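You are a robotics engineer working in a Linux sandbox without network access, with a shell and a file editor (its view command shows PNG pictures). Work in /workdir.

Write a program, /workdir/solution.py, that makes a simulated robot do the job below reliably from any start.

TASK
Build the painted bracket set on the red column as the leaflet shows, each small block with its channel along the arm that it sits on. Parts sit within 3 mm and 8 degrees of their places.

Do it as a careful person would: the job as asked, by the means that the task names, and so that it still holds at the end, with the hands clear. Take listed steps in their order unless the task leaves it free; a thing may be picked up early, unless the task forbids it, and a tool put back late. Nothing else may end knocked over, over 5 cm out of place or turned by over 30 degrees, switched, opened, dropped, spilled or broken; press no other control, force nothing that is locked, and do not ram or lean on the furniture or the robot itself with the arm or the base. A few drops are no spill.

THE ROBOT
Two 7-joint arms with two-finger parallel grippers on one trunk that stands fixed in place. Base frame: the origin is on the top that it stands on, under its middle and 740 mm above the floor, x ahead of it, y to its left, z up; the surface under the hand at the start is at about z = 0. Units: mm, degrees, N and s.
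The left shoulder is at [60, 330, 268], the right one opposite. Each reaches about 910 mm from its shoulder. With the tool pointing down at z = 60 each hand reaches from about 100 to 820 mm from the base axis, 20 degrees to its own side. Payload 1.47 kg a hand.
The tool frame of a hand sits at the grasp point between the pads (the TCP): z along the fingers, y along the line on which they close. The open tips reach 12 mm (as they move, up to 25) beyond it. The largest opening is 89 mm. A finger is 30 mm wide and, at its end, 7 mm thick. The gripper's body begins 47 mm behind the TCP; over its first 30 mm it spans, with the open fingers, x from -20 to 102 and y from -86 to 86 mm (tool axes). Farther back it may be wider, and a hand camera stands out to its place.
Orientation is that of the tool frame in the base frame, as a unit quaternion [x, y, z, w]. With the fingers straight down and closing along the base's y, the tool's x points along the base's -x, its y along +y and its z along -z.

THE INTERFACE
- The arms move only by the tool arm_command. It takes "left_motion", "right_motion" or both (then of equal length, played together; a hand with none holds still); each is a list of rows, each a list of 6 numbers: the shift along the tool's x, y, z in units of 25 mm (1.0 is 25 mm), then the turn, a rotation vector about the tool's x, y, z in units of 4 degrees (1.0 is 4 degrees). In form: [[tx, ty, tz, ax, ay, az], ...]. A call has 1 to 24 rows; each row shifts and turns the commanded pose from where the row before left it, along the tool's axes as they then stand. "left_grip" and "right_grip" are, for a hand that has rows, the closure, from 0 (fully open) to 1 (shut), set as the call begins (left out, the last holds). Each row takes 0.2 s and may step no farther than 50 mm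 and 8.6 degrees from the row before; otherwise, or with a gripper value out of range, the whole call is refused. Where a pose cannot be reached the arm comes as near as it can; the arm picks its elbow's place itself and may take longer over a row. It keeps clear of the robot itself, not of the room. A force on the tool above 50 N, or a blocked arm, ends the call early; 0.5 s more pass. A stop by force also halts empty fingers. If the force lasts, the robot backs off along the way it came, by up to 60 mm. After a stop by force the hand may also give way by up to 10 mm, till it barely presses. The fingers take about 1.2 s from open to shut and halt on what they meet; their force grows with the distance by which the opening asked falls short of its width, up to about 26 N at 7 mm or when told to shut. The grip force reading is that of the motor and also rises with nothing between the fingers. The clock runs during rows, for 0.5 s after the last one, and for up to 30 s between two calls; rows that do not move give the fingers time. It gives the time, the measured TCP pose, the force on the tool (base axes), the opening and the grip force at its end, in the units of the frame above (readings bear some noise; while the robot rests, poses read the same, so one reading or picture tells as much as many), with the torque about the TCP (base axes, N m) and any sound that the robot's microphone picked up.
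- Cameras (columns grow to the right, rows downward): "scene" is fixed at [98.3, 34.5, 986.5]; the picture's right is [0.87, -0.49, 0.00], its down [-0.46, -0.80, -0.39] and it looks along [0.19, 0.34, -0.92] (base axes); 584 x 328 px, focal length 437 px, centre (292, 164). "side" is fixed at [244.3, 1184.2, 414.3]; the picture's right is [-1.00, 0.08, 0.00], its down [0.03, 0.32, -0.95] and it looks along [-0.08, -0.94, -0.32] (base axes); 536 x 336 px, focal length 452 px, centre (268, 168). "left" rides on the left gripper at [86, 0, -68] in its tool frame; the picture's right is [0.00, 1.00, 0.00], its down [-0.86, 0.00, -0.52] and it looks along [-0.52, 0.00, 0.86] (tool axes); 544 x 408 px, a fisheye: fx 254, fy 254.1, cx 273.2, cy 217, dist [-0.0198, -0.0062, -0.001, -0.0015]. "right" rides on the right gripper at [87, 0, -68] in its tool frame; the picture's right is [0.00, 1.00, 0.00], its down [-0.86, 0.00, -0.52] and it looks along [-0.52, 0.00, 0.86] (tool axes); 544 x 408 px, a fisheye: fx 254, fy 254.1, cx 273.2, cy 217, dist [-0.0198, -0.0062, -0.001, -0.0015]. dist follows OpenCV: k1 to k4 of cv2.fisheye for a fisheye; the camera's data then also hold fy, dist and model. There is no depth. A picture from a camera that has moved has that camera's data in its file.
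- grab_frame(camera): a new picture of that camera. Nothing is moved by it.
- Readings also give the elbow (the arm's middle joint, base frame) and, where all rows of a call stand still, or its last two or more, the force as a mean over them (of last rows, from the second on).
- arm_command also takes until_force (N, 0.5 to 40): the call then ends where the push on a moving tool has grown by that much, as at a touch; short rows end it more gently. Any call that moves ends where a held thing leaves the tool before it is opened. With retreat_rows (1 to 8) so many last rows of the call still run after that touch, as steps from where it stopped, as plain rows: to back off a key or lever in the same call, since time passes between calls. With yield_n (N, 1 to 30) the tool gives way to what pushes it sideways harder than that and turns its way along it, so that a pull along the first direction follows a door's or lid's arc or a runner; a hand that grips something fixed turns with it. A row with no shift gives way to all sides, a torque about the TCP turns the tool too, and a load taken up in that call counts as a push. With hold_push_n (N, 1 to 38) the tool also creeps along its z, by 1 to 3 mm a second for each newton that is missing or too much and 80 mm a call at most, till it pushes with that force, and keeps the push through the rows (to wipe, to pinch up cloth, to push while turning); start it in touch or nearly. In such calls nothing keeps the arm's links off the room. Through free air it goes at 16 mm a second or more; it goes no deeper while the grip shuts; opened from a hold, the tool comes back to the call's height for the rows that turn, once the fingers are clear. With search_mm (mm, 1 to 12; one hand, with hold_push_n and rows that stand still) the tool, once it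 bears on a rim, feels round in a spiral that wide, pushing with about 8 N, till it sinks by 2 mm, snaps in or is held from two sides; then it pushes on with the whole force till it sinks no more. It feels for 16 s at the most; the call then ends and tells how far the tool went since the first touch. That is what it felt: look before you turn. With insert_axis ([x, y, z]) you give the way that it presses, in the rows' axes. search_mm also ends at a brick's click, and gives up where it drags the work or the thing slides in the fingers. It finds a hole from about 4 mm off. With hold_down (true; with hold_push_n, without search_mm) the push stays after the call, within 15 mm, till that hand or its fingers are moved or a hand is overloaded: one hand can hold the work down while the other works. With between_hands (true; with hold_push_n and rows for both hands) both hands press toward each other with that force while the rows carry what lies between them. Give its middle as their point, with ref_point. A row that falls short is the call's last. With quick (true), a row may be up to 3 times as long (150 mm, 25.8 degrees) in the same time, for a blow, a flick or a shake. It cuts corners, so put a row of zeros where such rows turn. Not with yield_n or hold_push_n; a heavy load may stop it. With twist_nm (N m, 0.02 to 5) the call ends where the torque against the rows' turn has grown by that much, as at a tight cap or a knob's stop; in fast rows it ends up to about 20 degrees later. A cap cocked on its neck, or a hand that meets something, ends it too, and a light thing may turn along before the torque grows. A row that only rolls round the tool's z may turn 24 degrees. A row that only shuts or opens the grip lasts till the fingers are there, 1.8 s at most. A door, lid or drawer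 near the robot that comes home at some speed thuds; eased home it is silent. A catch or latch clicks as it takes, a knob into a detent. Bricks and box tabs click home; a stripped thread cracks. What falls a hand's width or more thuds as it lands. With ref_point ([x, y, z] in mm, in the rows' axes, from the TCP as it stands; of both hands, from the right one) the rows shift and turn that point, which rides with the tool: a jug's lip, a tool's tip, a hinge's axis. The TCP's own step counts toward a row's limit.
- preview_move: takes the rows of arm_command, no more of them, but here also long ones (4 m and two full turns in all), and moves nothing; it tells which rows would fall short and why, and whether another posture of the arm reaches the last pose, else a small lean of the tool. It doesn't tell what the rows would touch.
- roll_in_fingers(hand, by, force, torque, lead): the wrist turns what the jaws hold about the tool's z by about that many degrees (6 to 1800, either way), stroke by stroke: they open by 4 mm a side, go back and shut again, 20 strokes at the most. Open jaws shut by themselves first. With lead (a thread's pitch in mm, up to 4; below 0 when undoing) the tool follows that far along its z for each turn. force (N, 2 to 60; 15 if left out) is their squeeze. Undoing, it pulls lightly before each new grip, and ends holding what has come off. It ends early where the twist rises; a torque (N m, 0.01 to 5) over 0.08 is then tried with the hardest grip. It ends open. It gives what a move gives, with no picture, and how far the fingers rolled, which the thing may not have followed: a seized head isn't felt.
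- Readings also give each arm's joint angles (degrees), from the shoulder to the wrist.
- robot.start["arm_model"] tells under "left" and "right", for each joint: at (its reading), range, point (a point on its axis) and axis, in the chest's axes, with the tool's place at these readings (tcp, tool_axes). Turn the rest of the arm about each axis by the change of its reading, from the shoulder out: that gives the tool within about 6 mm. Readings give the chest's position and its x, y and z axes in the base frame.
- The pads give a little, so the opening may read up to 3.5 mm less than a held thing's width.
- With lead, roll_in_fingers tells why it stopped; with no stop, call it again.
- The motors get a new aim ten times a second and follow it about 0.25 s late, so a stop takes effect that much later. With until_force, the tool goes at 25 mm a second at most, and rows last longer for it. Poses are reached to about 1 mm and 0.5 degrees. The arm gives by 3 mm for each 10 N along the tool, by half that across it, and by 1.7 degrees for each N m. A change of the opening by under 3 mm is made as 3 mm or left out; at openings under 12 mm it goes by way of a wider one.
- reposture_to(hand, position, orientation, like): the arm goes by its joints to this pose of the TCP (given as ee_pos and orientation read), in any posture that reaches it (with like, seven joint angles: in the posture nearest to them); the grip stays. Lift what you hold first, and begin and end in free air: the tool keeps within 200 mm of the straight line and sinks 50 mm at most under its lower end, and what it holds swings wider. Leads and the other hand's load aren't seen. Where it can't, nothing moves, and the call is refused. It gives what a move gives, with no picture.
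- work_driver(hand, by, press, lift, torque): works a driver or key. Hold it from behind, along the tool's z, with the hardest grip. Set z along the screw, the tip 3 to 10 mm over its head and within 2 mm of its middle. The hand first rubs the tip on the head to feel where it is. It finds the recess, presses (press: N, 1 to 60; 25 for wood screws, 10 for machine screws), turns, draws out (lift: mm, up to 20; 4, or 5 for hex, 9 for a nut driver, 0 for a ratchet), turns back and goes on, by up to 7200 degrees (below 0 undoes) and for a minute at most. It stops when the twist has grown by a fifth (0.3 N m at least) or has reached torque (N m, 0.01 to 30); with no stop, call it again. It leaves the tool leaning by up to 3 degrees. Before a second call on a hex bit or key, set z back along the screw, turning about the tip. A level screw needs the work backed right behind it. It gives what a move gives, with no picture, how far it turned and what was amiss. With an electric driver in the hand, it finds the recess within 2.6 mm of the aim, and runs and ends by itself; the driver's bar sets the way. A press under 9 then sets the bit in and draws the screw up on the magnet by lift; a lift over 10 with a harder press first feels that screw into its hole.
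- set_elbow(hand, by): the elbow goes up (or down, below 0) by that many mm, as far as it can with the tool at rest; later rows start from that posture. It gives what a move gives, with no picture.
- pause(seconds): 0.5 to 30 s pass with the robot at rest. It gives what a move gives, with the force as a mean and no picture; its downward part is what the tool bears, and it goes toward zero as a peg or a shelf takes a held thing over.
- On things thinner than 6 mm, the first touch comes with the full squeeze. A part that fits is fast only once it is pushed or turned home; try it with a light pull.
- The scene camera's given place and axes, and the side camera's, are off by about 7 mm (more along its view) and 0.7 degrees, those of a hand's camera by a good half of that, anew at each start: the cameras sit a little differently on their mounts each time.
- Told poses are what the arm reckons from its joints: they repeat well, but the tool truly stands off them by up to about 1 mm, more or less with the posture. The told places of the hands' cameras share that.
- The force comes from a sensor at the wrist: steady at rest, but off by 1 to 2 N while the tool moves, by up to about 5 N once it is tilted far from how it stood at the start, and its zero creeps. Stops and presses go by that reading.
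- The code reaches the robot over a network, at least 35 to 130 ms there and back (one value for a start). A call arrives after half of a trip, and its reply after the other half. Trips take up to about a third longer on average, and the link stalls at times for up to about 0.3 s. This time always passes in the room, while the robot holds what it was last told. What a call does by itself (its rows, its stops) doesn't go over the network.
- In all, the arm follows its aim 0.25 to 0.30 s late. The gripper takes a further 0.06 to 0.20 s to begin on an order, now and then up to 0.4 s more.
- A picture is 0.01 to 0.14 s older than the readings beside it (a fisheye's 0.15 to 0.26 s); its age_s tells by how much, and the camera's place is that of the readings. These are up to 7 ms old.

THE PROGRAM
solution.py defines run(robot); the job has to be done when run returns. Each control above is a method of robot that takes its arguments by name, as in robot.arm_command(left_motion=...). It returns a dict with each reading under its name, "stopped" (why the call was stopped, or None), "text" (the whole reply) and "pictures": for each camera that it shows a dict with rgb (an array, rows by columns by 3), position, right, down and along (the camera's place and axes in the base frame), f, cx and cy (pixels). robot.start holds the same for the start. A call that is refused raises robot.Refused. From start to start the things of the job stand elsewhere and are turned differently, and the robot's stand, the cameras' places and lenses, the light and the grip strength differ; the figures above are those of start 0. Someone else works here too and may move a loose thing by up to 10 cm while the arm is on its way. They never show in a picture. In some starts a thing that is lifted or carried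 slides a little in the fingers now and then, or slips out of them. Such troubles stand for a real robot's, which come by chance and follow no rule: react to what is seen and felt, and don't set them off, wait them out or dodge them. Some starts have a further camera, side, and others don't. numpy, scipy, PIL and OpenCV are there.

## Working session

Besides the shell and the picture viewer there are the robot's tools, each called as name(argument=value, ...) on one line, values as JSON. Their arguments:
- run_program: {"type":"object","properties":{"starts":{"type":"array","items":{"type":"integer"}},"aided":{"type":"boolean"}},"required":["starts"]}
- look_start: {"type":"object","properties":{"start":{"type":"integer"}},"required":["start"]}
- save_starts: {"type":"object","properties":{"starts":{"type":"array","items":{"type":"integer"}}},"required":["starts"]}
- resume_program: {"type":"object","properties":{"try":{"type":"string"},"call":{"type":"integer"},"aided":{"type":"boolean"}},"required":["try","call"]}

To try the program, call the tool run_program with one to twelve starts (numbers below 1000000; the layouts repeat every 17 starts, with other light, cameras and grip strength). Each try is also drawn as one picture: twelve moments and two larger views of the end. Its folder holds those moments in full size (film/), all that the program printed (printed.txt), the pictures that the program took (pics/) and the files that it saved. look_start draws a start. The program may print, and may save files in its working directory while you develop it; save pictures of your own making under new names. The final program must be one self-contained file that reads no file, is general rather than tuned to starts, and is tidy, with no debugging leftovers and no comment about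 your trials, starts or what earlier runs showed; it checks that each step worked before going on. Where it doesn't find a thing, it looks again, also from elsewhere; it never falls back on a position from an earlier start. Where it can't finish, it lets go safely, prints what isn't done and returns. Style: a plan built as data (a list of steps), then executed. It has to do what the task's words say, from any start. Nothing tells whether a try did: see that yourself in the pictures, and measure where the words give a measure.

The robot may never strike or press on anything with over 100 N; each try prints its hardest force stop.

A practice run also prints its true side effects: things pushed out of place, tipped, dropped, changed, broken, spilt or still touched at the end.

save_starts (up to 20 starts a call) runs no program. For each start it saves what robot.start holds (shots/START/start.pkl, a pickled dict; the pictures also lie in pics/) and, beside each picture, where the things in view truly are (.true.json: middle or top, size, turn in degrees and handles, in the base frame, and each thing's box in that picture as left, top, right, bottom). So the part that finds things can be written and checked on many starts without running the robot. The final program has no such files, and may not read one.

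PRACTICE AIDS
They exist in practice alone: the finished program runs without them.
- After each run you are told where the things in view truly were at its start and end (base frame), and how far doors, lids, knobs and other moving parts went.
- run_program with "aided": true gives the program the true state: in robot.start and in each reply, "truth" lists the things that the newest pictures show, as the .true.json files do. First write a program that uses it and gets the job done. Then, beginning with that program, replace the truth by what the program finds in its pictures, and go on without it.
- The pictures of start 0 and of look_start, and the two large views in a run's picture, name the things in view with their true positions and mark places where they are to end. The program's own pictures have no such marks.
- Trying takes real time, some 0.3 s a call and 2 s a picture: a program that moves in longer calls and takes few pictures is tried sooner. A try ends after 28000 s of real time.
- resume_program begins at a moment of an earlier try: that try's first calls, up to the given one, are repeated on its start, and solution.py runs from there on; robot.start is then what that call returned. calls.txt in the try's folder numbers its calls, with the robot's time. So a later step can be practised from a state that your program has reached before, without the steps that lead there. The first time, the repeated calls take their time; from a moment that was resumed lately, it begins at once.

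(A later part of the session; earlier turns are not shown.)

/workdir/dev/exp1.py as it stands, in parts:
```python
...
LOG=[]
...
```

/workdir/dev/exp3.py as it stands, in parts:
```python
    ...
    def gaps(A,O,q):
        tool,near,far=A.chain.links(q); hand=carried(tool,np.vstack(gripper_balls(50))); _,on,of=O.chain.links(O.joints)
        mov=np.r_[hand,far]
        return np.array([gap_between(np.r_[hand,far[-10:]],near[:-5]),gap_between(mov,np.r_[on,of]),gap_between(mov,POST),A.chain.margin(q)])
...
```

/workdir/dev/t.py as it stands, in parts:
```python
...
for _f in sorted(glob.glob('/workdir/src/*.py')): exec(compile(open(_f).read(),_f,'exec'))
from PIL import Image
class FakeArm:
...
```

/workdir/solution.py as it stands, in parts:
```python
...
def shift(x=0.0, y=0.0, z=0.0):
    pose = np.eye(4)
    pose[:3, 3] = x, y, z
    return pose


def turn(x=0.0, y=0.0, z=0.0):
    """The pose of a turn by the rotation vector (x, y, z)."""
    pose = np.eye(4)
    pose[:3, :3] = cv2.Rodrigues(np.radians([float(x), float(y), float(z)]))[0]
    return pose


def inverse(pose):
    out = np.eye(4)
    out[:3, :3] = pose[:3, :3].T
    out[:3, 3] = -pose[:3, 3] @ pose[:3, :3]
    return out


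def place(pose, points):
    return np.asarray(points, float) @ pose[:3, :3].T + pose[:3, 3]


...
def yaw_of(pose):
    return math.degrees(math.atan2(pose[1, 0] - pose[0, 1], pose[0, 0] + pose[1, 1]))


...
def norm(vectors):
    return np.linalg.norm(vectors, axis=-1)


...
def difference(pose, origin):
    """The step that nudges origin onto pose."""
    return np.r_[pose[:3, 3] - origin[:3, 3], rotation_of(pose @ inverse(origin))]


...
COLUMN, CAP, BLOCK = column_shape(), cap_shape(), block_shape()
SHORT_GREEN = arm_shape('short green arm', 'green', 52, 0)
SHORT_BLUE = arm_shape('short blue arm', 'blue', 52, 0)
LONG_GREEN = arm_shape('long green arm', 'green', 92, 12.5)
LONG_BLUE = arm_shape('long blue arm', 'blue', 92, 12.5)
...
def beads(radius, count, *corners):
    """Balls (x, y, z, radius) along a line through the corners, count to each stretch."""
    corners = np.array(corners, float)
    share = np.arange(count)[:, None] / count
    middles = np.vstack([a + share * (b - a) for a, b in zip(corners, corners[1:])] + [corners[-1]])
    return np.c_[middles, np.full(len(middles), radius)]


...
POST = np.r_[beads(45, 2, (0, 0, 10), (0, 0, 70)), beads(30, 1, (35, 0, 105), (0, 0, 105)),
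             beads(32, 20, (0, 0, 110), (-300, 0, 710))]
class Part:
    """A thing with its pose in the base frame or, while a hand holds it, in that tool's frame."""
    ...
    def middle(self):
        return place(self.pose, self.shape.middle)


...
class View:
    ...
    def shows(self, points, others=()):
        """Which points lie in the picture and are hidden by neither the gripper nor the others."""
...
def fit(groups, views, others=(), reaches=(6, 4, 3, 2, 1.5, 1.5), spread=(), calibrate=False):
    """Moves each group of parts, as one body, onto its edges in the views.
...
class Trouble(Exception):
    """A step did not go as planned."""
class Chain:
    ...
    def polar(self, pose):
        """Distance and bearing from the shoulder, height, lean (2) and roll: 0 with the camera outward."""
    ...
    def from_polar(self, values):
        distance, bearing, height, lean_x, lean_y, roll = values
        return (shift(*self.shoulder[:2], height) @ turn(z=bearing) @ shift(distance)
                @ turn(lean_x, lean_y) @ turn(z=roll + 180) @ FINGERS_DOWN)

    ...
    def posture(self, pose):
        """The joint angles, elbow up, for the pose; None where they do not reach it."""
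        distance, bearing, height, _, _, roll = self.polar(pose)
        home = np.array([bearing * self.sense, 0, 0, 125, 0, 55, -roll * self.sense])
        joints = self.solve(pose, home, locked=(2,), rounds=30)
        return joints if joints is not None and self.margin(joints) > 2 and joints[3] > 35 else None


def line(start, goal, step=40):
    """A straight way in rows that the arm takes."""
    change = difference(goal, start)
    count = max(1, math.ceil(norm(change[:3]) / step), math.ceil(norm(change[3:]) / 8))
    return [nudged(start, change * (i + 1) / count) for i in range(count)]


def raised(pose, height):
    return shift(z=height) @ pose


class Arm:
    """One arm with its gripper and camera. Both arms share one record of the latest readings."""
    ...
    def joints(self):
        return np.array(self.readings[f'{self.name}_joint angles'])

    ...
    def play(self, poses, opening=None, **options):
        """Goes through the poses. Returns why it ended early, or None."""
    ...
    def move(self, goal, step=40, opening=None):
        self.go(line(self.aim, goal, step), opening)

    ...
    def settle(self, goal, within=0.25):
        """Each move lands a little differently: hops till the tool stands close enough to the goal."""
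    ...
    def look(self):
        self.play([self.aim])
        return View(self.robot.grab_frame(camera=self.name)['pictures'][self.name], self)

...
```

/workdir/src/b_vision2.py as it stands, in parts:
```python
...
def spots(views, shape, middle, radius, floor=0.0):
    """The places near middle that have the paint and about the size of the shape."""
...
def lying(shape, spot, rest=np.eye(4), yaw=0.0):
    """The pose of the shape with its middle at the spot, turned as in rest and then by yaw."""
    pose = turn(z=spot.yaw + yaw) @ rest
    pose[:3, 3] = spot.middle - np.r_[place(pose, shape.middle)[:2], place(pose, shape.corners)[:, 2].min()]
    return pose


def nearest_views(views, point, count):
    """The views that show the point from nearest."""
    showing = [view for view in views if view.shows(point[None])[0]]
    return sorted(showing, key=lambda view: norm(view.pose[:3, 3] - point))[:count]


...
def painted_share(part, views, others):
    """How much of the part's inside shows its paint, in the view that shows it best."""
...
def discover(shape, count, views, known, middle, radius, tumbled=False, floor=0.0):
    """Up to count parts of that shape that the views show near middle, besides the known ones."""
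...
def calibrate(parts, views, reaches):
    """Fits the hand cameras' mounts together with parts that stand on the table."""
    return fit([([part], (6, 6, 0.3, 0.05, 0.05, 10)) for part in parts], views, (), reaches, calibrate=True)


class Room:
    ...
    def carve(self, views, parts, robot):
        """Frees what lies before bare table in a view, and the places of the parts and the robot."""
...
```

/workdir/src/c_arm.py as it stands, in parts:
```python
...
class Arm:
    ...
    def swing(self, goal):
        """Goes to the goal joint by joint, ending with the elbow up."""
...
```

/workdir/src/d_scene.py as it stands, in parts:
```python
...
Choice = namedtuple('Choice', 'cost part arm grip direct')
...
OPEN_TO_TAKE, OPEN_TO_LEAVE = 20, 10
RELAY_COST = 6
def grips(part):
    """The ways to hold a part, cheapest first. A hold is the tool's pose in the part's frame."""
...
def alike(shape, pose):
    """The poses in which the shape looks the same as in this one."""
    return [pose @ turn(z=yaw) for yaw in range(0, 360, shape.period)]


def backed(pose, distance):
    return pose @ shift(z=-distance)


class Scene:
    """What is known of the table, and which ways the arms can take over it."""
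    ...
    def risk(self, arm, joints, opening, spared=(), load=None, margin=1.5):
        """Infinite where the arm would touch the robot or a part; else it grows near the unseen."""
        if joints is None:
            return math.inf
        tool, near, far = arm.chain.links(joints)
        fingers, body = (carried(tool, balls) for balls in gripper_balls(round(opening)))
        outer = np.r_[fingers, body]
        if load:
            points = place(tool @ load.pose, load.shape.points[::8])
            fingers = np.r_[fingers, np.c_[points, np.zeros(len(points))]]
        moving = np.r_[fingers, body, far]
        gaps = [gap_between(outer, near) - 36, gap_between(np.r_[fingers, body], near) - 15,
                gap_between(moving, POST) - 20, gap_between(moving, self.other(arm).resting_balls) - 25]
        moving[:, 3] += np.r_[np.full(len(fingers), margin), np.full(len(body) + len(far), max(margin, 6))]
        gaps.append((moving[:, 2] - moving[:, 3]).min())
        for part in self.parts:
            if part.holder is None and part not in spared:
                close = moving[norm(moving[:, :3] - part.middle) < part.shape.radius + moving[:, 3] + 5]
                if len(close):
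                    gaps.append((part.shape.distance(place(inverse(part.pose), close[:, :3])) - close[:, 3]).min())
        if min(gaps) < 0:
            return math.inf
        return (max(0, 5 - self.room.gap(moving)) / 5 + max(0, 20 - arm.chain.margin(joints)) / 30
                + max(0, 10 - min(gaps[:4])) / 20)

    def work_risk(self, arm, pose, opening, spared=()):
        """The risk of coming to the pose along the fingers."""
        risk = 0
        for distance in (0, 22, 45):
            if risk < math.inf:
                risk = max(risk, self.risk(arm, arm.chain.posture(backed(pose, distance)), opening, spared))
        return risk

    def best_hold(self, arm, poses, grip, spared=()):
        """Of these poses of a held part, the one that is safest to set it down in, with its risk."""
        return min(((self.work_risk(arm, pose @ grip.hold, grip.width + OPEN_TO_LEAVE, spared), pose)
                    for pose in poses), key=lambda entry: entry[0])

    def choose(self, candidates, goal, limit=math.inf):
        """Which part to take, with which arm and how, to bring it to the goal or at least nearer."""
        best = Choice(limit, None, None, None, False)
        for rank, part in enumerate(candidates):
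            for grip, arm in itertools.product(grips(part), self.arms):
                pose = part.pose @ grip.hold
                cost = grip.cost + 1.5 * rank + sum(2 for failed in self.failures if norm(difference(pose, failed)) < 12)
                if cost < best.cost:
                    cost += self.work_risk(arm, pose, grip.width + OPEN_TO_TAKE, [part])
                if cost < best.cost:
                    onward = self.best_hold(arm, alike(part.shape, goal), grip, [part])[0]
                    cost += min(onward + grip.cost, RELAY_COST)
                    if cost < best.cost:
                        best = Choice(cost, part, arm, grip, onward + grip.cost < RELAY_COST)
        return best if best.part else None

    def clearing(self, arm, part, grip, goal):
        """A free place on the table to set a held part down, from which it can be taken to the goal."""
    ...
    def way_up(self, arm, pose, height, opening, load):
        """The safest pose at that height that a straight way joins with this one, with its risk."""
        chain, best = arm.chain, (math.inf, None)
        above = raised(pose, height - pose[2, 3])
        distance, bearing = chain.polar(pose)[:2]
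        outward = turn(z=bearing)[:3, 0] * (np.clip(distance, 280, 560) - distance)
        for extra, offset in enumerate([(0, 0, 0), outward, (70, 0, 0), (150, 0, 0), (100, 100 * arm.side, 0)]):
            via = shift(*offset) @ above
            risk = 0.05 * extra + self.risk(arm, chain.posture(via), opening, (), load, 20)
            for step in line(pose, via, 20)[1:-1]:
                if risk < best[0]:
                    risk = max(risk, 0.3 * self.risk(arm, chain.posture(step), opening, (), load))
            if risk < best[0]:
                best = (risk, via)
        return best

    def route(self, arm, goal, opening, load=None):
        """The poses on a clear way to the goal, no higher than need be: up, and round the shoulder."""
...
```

```bash
cd /workdir && python3 - <<'E'
s=open('/workdir/src/d_scene.py').read()
s=s.replace('''        for extra, offset in enumerate([(0, 0, 0), outward, (70, 0, 0), (150, 0, 0), (100, 100 * arm.side, 0)]):
''','''        slant = pose[:3, 2] * (-150, -150, 0)
        offsets = [(0, 0, 0), outward, slant, (70, 0, 0), (150, 0, 0), (100, 120, 0), (100, -120, 0), (-100, 0, 0)]
        for extra, offset in enumerate(offsets):
''')
s=s.replace('''                    cost += min(onward + grip.cost, RELAY_COST)
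                    if cost < best.cost:
''','''                    cost += min(onward + grip.cost, RELAY_COST)
                    if cost < best.cost:
                        cost += self.way_up(arm, backed(pose, 45), 300, grip.width + OPEN_TO_TAKE, None)[0]
                    if cost < best.cost:
''')
s=s.replace('''        best = Choice(limit, None, None, None, False)
        for rank, part in enumerate(candidates):
            for grip, arm in itertools.product(grips(part), self.arms):
                pose = part.pose @ grip.hold
                cost = grip.cost + 1.5 * rank + sum(2 for failed in self.failures if norm(difference(pose, failed)) < 12)
''','''        best = Choice(limit, None, None, None, False)
        for rank, part in enumerate(candidates):
            for grip, arm in itertools.product(grips(part), self.arms):
                pose = part.pose @ grip.hold
                cost = grip.cost + 8 * rank + sum(2 for failed in self.failures if norm(difference(pose, failed)) < 12)
''')
s=s.replace('''+ max(0, 10 - min(gaps[:4])) / 20)''','''+ max(0, 10 - min(gaps[:4])) / 20 + max(0, 65 - joints[3]) / 15)''')
open('/workdir/src/d_scene.py','w').write(s)
E
cat > src/e_job.py <<'E'


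# ---------------------------------------------------------------- the job

# place: in the column's frame; guides: what the part is fitted into; rim: from how high up.
Step = namedtuple('Step', 'name shape place guides rim')
ACROSS = turn(z=90)
PLAN = [
    Step('cap block', CAP, shift(z=125.6), ['column'], 12),
    Step('short green arm', SHORT_GREEN, shift(z=146.6), ['cap block'], 14),
    Step('short blue arm', SHORT_BLUE, ACROSS @ shift(z=146.6), ['cap block', 'short green arm'], 26),
    Step('lower block 1', BLOCK, shift(52, 0, 172.6), ['short green arm'], 7),
    Step('lower block 2', BLOCK, shift(-52, 0, 172.6), ['short green arm'], 7),
    Step('lower block 3', BLOCK, ACROSS @ shift(52, 0, 172.6), ['short blue arm'], 7),
    Step('lower block 4', BLOCK, ACROSS @ shift(-52, 0, 172.6), ['short blue arm'], 7),
    Step('long green arm', LONG_GREEN, shift(z=172.6), ['lower block 1', 'lower block 2'], 8.2),
    Step('long blue arm', LONG_BLUE, ACROSS @ shift(z=172.6), ['lower block 3', 'lower block 4', 'long green arm'], 38.5),
    Step('upper block 1', BLOCK, shift(92, 0, 211.1), ['long green arm'], 7),
    Step('upper block 2', BLOCK, shift(-92, 0, 211.1), ['long green arm'], 7),
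    Step('upper block 3', BLOCK, ACROSS @ shift(92, 0, 211.1), ['long blue arm'], 7),
    Step('upper block 4', BLOCK, ACROSS @ shift(-92, 0, 211.1), ['long blue arm'], 7),
]
PLACES = {'column': np.eye(4), **{step.name: step.place for step in PLAN}}
KIT = (CAP, LONG_GREEN, LONG_BLUE, SHORT_GREEN, SHORT_BLUE, BLOCK)

# Where each hand looks from: distance and bearing from its shoulder, and the camera's side.
LOOKOUTS = [(400, 65, -100), (400, 25, 100), (560, 15, 0), (420, -15, -100), (560, -30, 0), (400, -50, 100)]
SURE = 0.55


def nearest(poses, pose):
    return min(poses, key=lambda other: norm(difference(other, pose)))


def level(pose):
    return shift(*pose[:3, 3]) @ turn(z=yaw_of(pose))


class Builder:
    """Carries out the steps of the plan."""

    def __init__(self, robot):
        readings = dict(robot.start)
        self.arms = [Arm(robot, name, readings) for name in ('left', 'right')]
        self.scene = Scene(self.arms)
        self.held = None

    # ---- moving

    def travel(self, arm, goal):
        other = self.scene.other(arm)
        if norm(difference(other.aim, other.rest)) > 10 and goal is not arm.rest:
            self.travel(other, other.rest)
        load = self.held if self.held and self.held.holder is arm else None
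        change, way = difference(goal, arm.aim), line(arm.aim, goal, 20)
        if norm(change[:3]) > 120 or norm(change[3:]) > 25 or any(
                self.scene.risk(arm, arm.chain.posture(pose), arm.opening, (), load) == math.inf for pose in way):
            first, *vias = self.scene.route(arm, goal, arm.opening, load)
            arm.move(first)
            for via in vias:
                arm.swing(via)
        arm.move(goal, 25)

    def pictures(self, arm, pose):
        """Two pictures from different places, the last one from the pose."""
        load = self.held if self.held and self.held.holder is arm else None
        sides = [raised(level_step @ pose, height) for height in (5, 40)
                 for direction in (180, 135, -135, 90, -90, 0)
                 for level_step in [shift(*turn(z=direction + yaw_of(pose @ turn(x=180)))[:3, 0] * 60)]]
        risks = [self.scene.risk(arm, arm.chain.posture(side), arm.opening, (), load, 6) + 0.2 * i
                 for i, side in enumerate(sides)]
        views = []
        for stand in ([sides[np.argmin(risks)]] if min(risks) < math.inf else []) + [pose]:
            self.travel(arm, stand)
            views.append(arm.look())
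        return views

    # ---- looking for things

    def survey(self):
        """Looks over the whole table with both hands."""
        views = []
        for arm in self.arms:
            for distance, bearing, roll in LOOKOUTS:
                self.travel(arm, arm.chain.from_polar([distance, bearing * arm.side, 340, 0, 0, roll * arm.side]))
                views.append(arm.look())
        return views

    def look_around(self, arm, point, stands):
        """Pictures from over the point, for each (height, camera's side) that is safe."""
        distance, bearing = arm.chain.polar(shift(*point))[:2]
        views = []
        for height, roll in stands:
            poses = [arm.chain.from_polar([np.clip(distance + out, 250, 600), bearing, height + up, 0, 0, roll])
                     for up in (0, 50, 100, 150) for out in (0, -90, 90)]
            for pose in poses:
                if self.scene.risk(arm, arm.chain.posture(pose), arm.opening, (), self.held, 25) < 1:
                    self.travel(arm, pose)
                    views.append(arm.look())
                    break
        return views

    def prepare(self):
        """Finds the column and the parts, maps the free room and calibrates the hand cameras."""
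        scene = self.scene
        for arm in self.arms:
            arm.move(raised(arm.aim, max(0, 350 - arm.aim[2, 3])))
            self.travel(arm, arm.rest)
        views = self.survey()
        calibrate([Part(shape, lying(shape, spot)) for shape in KIT for spot in spots(views, shape, (300, 100), 700)],
                  views, (10, 8, 6, 4, 3, 2))
        columns = discover(COLUMN, 1, views, [], (300, 100), 750)
        if not columns:
            raise Trouble('the column is not in sight')
        column = scene.built['column'] = columns[0]
        for shape in KIT:
            scene.loose += discover(shape, 8, views, scene.parts, column.pose[:2, 3], 520)
        bases = [beads(63, 6, arm.chain.shoulder * (1, 1, 0), arm.chain.shoulder) for arm in self.arms]
        scene.room.carve(views, scene.parts, np.vstack([POST[:6], *bases]))
        scene.outline = ConvexHull(np.vstack([place(part.pose, part.shape.corners) for part in scene.parts]
                                             + [arm.chain.shoulder for arm in self.arms])[:, :2])
        for arm in self.arms[::-1]:
            views += self.look_around(arm, column.pose[:3, 3], [(190, -110), (190, 0), (190, 110)])
        for part in scene.loose:
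            self.confirm(part, nearest_views(views, part.middle, 4))
        agreement = calibrate(scene.parts, views, (3, 2, 1.5, 1.5))
        note('prepare', agreement, [arm.mount for arm in self.arms], len(scene.loose), len(views))  #D
        scene.room.carve(views, scene.parts, [])

    def confirm(self, part, views):
        """Fits a loose part anew. Tells whether the views show it about where it was."""
        others, best = [other for other in self.scene.parts if other is not part], (0, None)
        for slide in (0,) if part.shape.colour == 'gold' else (0, -9, 9):
            trial = Part(part.shape, part.pose @ shift(slide))
            agreement, = fit([([trial], (4, 4, 1, 0.1, 0.1, 4))], views, others)
            best = max(best, (agreement * painted_share(trial, views, others), trial), key=lambda entry: entry[0])
        note('confirm', part.shape.name, best[0], best[1] and difference(best[1].pose, part.pose))  #D
        if best[0] > SURE:
            part.pose = best[1].pose
        return best[0] > SURE

    def update(self, views, middle, radius):
        """Brings what is known of the loose parts near middle in line with the views."""
        scene = self.scene
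        for part in list(scene.loose):
            showing = [view for view in nearest_views(views, part.middle, 4) if view.shows(
                place(part.pose, part.shape.corners), [o for o in scene.parts if o is not part]).mean() > 0.6]
            if norm(part.middle[:2] - middle[:2]) < radius and showing and not self.confirm(part, showing):
                scene.loose.remove(part)
        for tumbled, shape in itertools.product((False, True), KIT):
            missing = self.missing(shape)
            if missing > 0 or not tumbled and missing + sum(part.shape is shape for part in scene.loose) > 0:
                scene.loose += discover(shape, 8, views, scene.parts, middle[:2], radius, tumbled)

    def missing(self, shape):
        return sum(step.shape is shape for step in PLAN) - sum(part.shape is shape for part in self.scene.parts)

    def search(self, arm, point):
        """Looks round the point for what has moved."""
        views = self.look_around(arm, point, [(240, -110), (240, 0), (240, 110)])
        self.update(views, point, 300)

    # ---- handling

    def goal_of(self, step):
        """Where the step's part belongs, going by the parts that it is fitted into."""
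        guides = [(self.scene.built[name], PLACES[name]) for name in step.guides]
        planned = np.vstack([place(pose, part.shape.corners) for part, pose in guides])
        actual = np.vstack([place(part.pose, part.shape.corners) for part, _ in guides])
        a, b = ((points - points.mean(0))[:, :2] @ (1, 1j) for points in (planned, actual))
        yaw = np.angle(np.vdot(a, b), deg=True)
        return shift(*actual.mean(0)) @ turn(z=yaw) @ shift(*-planned.mean(0)) @ step.place

    def take(self, choice):
        """Looks closely at the chosen part, grips it and lifts it."""
        scene, (_, part, arm, grip, _) = self.scene, choice
        opening = grip.width + OPEN_TO_TAKE
        arm.grip(opening)
        for _ in range(3):
            expected = part.pose
            views = self.pictures(arm, backed(part.pose @ grip.hold, 40))
            if not self.confirm(part, views):
                scene.loose.remove(part)
                self.search(arm, part.middle)
                raise Trouble(f'the {part.shape.name} was no longer in its place')
            if norm(difference(part.pose, expected)) < 8:
                break
        pose = part.pose @ grip.hold
        scene.failures.append(pose)
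        if scene.work_risk(arm, pose, opening, [part]) == math.inf:
            raise Trouble(f'the {part.shape.name} cannot be gripped that way')
        arm.move(backed(pose, 30), 10)
        if arm.play(line(arm.aim, pose, 5) + [pose], until_force=10):
            raise Trouble(f'the fingers met something at the {part.shape.name}')
        arm.grip(0)
        note('gripped', arm.opening, arm.force, difference(arm.pose, pose))  #D
        if abs(arm.opening - grip.width) > 4:
            raise Trouble(f'the fingers did not close on the {part.shape.name}')
        part.pose, part.holder, self.held = inverse(arm.pose) @ part.pose, arm, part
        arm.move(raised(arm.aim, 8), 4)
        arm.move(backed(arm.aim, 37), 13)
        scene.failures.pop()

    def let_go(self, arm, width):
        part, self.held = self.held, None
        part.pose, part.holder = arm.pose @ part.pose, None
        arm.grip(width + OPEN_TO_LEAVE)
        arm.move(backed(arm.aim, 10), 5)
        arm.move(backed(arm.aim, 35), 12)

    def set_down(self, arm, grip, goal):
        part = self.held
        pose = self.scene.clearing(arm, part, grip, goal) @ inverse(part.pose)
        self.travel(arm, raised(backed(pose, 30), 15))
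        arm.move(raised(pose, 8), 10)
        arm.play(line(arm.aim, raised(pose, -3), 2), until_force=5)
        self.let_go(arm, grip.width)

    def seat(self, arm, grip, step):
        """Brings the held part over its place, lines it up by sight and lowers it by feel."""
        scene, part = self.scene, self.held
        goal = scene.best_hold(arm, alike(part.shape, self.goal_of(step)), grip)[1]
        views = self.pictures(arm, raised(goal @ inverse(part.pose), step.rim + 25))
        before = part.pose, scene.built['column'].pose  #D
        agreement = fit([(list(scene.built.values()), (3, 3, 1.5, 0.05, 0.05, 2)), ([part], (3, 0.5, 0.5, 0.5, 1, 0.5))],
                        views, scene.parts)
        note('over', agreement, 'held', difference(part.pose, before[0]), 'column', difference(scene.built['column'].pose, before[1]))  #D
        before = [scene.built[name].pose for name in step.guides]  #D
        agreement = fit([([scene.built[name]], (0.6, 0.6, 0.3, 0.1, 0.1, 1)) for name in step.guides], views, scene.parts, (2, 1.5, 1.5))
        note('guides', agreement, [difference(scene.built[name].pose, b) for name, b in zip(step.guides, before)])  #D
        goal = nearest(alike(part.shape, self.goal_of(step)), goal)
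        pose = goal @ inverse(part.pose)
        arm.move(raised(pose, step.rim + 4), 10)
        probe(self, arm, step, goal)  #D
        for x, y in [(0, 0), (0, 0), (0, 0.7), (0, -0.7), (0.7, 0), (-0.7, 0), (0.7, 0.7), (-0.7, -0.7), (0.7, -0.7), (-0.7, 0.7)]:
            pose = goal @ shift(x, y) @ inverse(part.pose)
            arm.settle(raised(pose, step.rim + 3))
            arm.play(line(arm.aim, raised(arm.aim, pose[2, 3] - arm.aim[2, 3] - 1), 2), until_force=6)
            note('down', (x, y), difference(arm.pose, pose), arm.force, arm.readings['stopped'])  #D
            if arm.pose[2, 3] - pose[2, 3] < 2:
                break
        else:
            raise Trouble(f'the {step.name} does not go in')
        self.let_go(arm, grip.width)
        scene.loose.remove(part)
        part.pose = nearest(alike(part.shape, part.pose), self.goal_of(step))
        scene.built[step.name] = part
        views = self.pictures(arm, arm.aim)
        agreement = fit([([part], (1, 1, 1, 1, 1, 1))] + [([scene.built[name]], (0.6, 0.6, 0.3, 0.1, 0.1, 1)) for name in step.guides],
                        views, scene.parts, (3, 2, 1.5, 1.5))
        note('after', agreement, difference(inverse(self.goal_of(step)) @ part.pose, np.eye(4)), 'to column', difference(inverse(scene.built['column'].pose @ step.place) @ part.pose, np.eye(4)))  #D
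        note_truth(arm, scene)  #D

    def carry_out(self, step):
        scene = self.scene
        column, goal = scene.built['column'], self.goal_of(step)
        candidates = sorted((part for part in scene.loose if part.shape is step.shape),
                            key=lambda part: norm(part.middle - column.middle))
        choice = scene.choose(candidates, goal)
        if not choice:
            raise Trouble(f'no {step.shape.name} is within reach')
        note('=====', step.name, choice.arm.name, round(choice.cost, 1), choice.direct, choice.part.pose[:3, 3], choice.arm.chain.polar(choice.part.pose @ choice.grip.hold))  #D
        self.take(choice)
        if choice.direct:
            self.seat(choice.arm, choice.grip, step)
        else:
            self.set_down(choice.arm, choice.grip, goal)


def run(robot):
    builder = Builder(robot)
    builder.prepare()
    for step in PLAN:
        for _ in range(4):
            try:
                if step.name not in builder.scene.built:
                    builder.carry_out(step)
            except Trouble as trouble:
                print(f'{step.name}: {trouble}')
                if builder.held:
                    print(builder.arms[0].readings['text'][:400])
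                    builder.arms[0].look(), builder.arms[1].look()
                    return
    for arm in builder.arms:
        builder.travel(arm, arm.rest)
E
cat > dev/spy.py <<'E'

import pickle, time
np.set_printoptions(precision=2,suppress=True,linewidth=250)
BYNAME={'column plinth':COLUMN,'large cap block':CAP,'small block':BLOCK,'short green arm':SHORT_GREEN,'short blue arm':SHORT_BLUE,'long green arm':LONG_GREEN,'long blue arm':LONG_BLUE}
def truthparts(T): return [Part(BYNAME[t['name']],shift(*t['centre'][:2],0)@turn(z=t['yaw'])) for t in T if t['name'] in BYNAME]
CALLS=[]; NOTES=[]; LOG=open('notes.txt','w'); BUILDERS=[]; CLOCK=[0]
def _fmt(a): return f'{a:.2f}' if isinstance(a,float) else '['+' '.join(map(_fmt,a))+']' if isinstance(a,(list,tuple)) else str(a)
def note(*a):
    print(f'[{len(CALLS)-1} t{CLOCK[0]:.0f}]',*map(_fmt,a),file=LOG,flush=True)
    if BUILDERS:
        b=BUILDERS[0]; NOTES.append((len(CALLS),a[0],[x.mount.copy() for x in b.arms],[(p.shape.name,p.pose.copy(),p.holder and p.holder.name) for p in b.scene.parts],list(b.scene.built)))
def note_truth(arm,scene):
    T=arm.readings.get('truth')
    if T: note('  truth',[(t['name'][:8],t['centre'],t['yaw'],t['tilt']) for t in T if t['centre'][2]>100 and t['name'] in BYNAME][-3:])
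def probe(*a): pass
_init=Builder.__init__
def _init2(s,r): _init(s,r); BUILDERS.append(s)
Builder.__init__=_init2
class Spy:
    def __init__(s,r): s.r=r; s.start=r.start; s.Refused=r.Refused; CALLS.append(('start',{},dict(r.start)))
    def __getattr__(s,n):
        def f(**k):
            try: out=getattr(s.r,n)(**k)
            except s.Refused as e: CALLS.append((n,k,{'refused':str(e)})); note('REFUSED',n,str(e)); raise
            CALLS.append((n,k,dict(out))); CLOCK[0]=out.get('clock',CLOCK[0])
            extra=[l for l in out['text'].split('\n') if not l.startswith(('clock','left_','right_','chest','picture'))]
            if n!='grab_frame' and extra and not (len(extra)==1 and 'until_force' in k and 'force on the tool changed' in extra[0]): note('  text',n,extra)
            return out
        return f
_print=print
def print(*a,**k):
    _print(*a,**k)
    if 'file' not in k: note('PRINT',*a)
def spied(fn):
    def run(robot):
        t0=time.process_time()
        try: fn(Spy(robot))
        finally:
            pickle.dump((CALLS,NOTES),open('log.pkl','wb')); _print('calls',len(CALLS),'pictures',sum(c[0]=='grab_frame' for c in CALLS),'cpu',round(time.process_time()-t0))
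    return run
run=spied(run)
E
cat > dev/build.sh <<'E'
#!/bin/bash
# build.sh [final | extra files...]
cd /workdir
if [ "$1" = final ]; then cat src/*.py | grep -v '#D$' > solution.py; else cat src/*.py dev/spy.py "$@" > solution.py; fi
python3 -m py_compile solution.py && wc -l solution.py; rm -rf __pycache__
E
chmod +x dev/build.sh; dev/build.sh; sed -i 's/^from PIL import Image/from PIL import Image\ndef note(*a): pass/' dev/t.py
```

```text
1325 solution.py
```

run_program(starts=[3], aided=true)

```text
start 3: the program ran to its end; ended at 489 s after 367 calls; force stops 0; side effects: dougong short blue is still touched; picture: runs/014_start3/film.png
truly, at the start (base frame, mm): column plinth middle [408.0, -78.0, 69.0], turned -168.0 degrees; large cap block middle [254.0, 19.0, 18.0], turned 57.0 degrees; short green arm middle [164.0, 179.0, 17.0], turned 106.0 degrees; short blue arm middle [418.0, 179.0, 17.0], turned 73.0 degrees; small block middle [155.0, 69.0, 11.0], turned -111.0 degrees; small block middle [304.0, -340.0, 11.0], turned -169.0 degrees; small block middle [262.0, -82.0, 11.0], turned 110.0 degrees; small block middle [245.0, -173.0, 11.0], turned -59.0 degrees; long green arm middle [271.0, 210.0, 23.0], turned 74.0 degrees; long blue arm middle [353.0, 203.0, 23.0], turned -89.0 degrees; small block middle [203.0, -73.0, 11.0], turned 39.0 degrees; small block middle [339.0, -247.0, 11.0], turned 64.0 degrees; small block middle [107.0, -11.0, 11.0], turned 145.0 degrees; small block middle [444.0, -235.0, 11.0], turned 19.0 degrees; leaflet middle [612.0, 1.0, 133.0], turned -90.0 degrees; marble slab middle [338.0, -485.0, 89.0], turned -90.0 degrees
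truly, at the end (base frame, mm): column plinth middle [408.0, -78.0, 69.0], turned -168.0 degrees; large cap block middle [408.0, -78.0, 143.0], turned -167.0 degrees; short green arm middle [409.0, -78.0, 163.0], turned 13.0 degrees; short blue arm middle [411.0, -86.0, 176.0], turned -77.0 degrees; small block middle [155.0, 69.0, 11.0], turned -111.0 degrees; small block middle [304.0, -340.0, 11.0], turned -169.0 degrees; small block middle [262.0, -82.0, 11.0], turned 110.0 degrees; small block middle [245.0, -173.0, 11.0], turned -59.0 degrees; long green arm middle [271.0, 210.0, 23.0], turned 74.0 degrees; long blue arm middle [353.0, 203.0, 23.0], turned -89.0 degrees; small block middle [203.0, -73.0, 11.0], turned 39.0 degrees; small block middle [339.0, -247.0, 11.0], turned 64.0 degrees; small block middle [107.0, -11.0, 11.0], turned 145.0 degrees; small block middle [444.0, -235.0, 11.0], turned 19.0 degrees; leaflet middle [612.0, 1.0, 133.0], turned -90.0 degrees; carved bracket middle [244.0, -545.0, 46.0], turned -180.0 degrees
short green arm: the short green arm was no longer in its place
short blue arm: the short blue arm does not go in
clock: 487.5
left_ee_pos: [414.9, -105.2, 200.5]
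left_orientation: [0.625, 0.78, 0.002, 0.0]
left_force: [-1.5, 0.5, 0.2]
left_moment: [-0.04, -0.1, 0.01]
left_grip_width: 18.0
left_grip_force: 24.3
left_joint angles: [50.2, 18.8, 0.8, 97.4, -0.5, 63.9, 153.9]
left_elbow: [152.1, 219.0, 529.1]
right_ee_pos: [88.8, -658.9, 350.1]
right_orientation: [0.738, -0.675, 0.0, -0.002]
right_force: [-0.7, 0
calls 368 pictures 43 cpu 29
```

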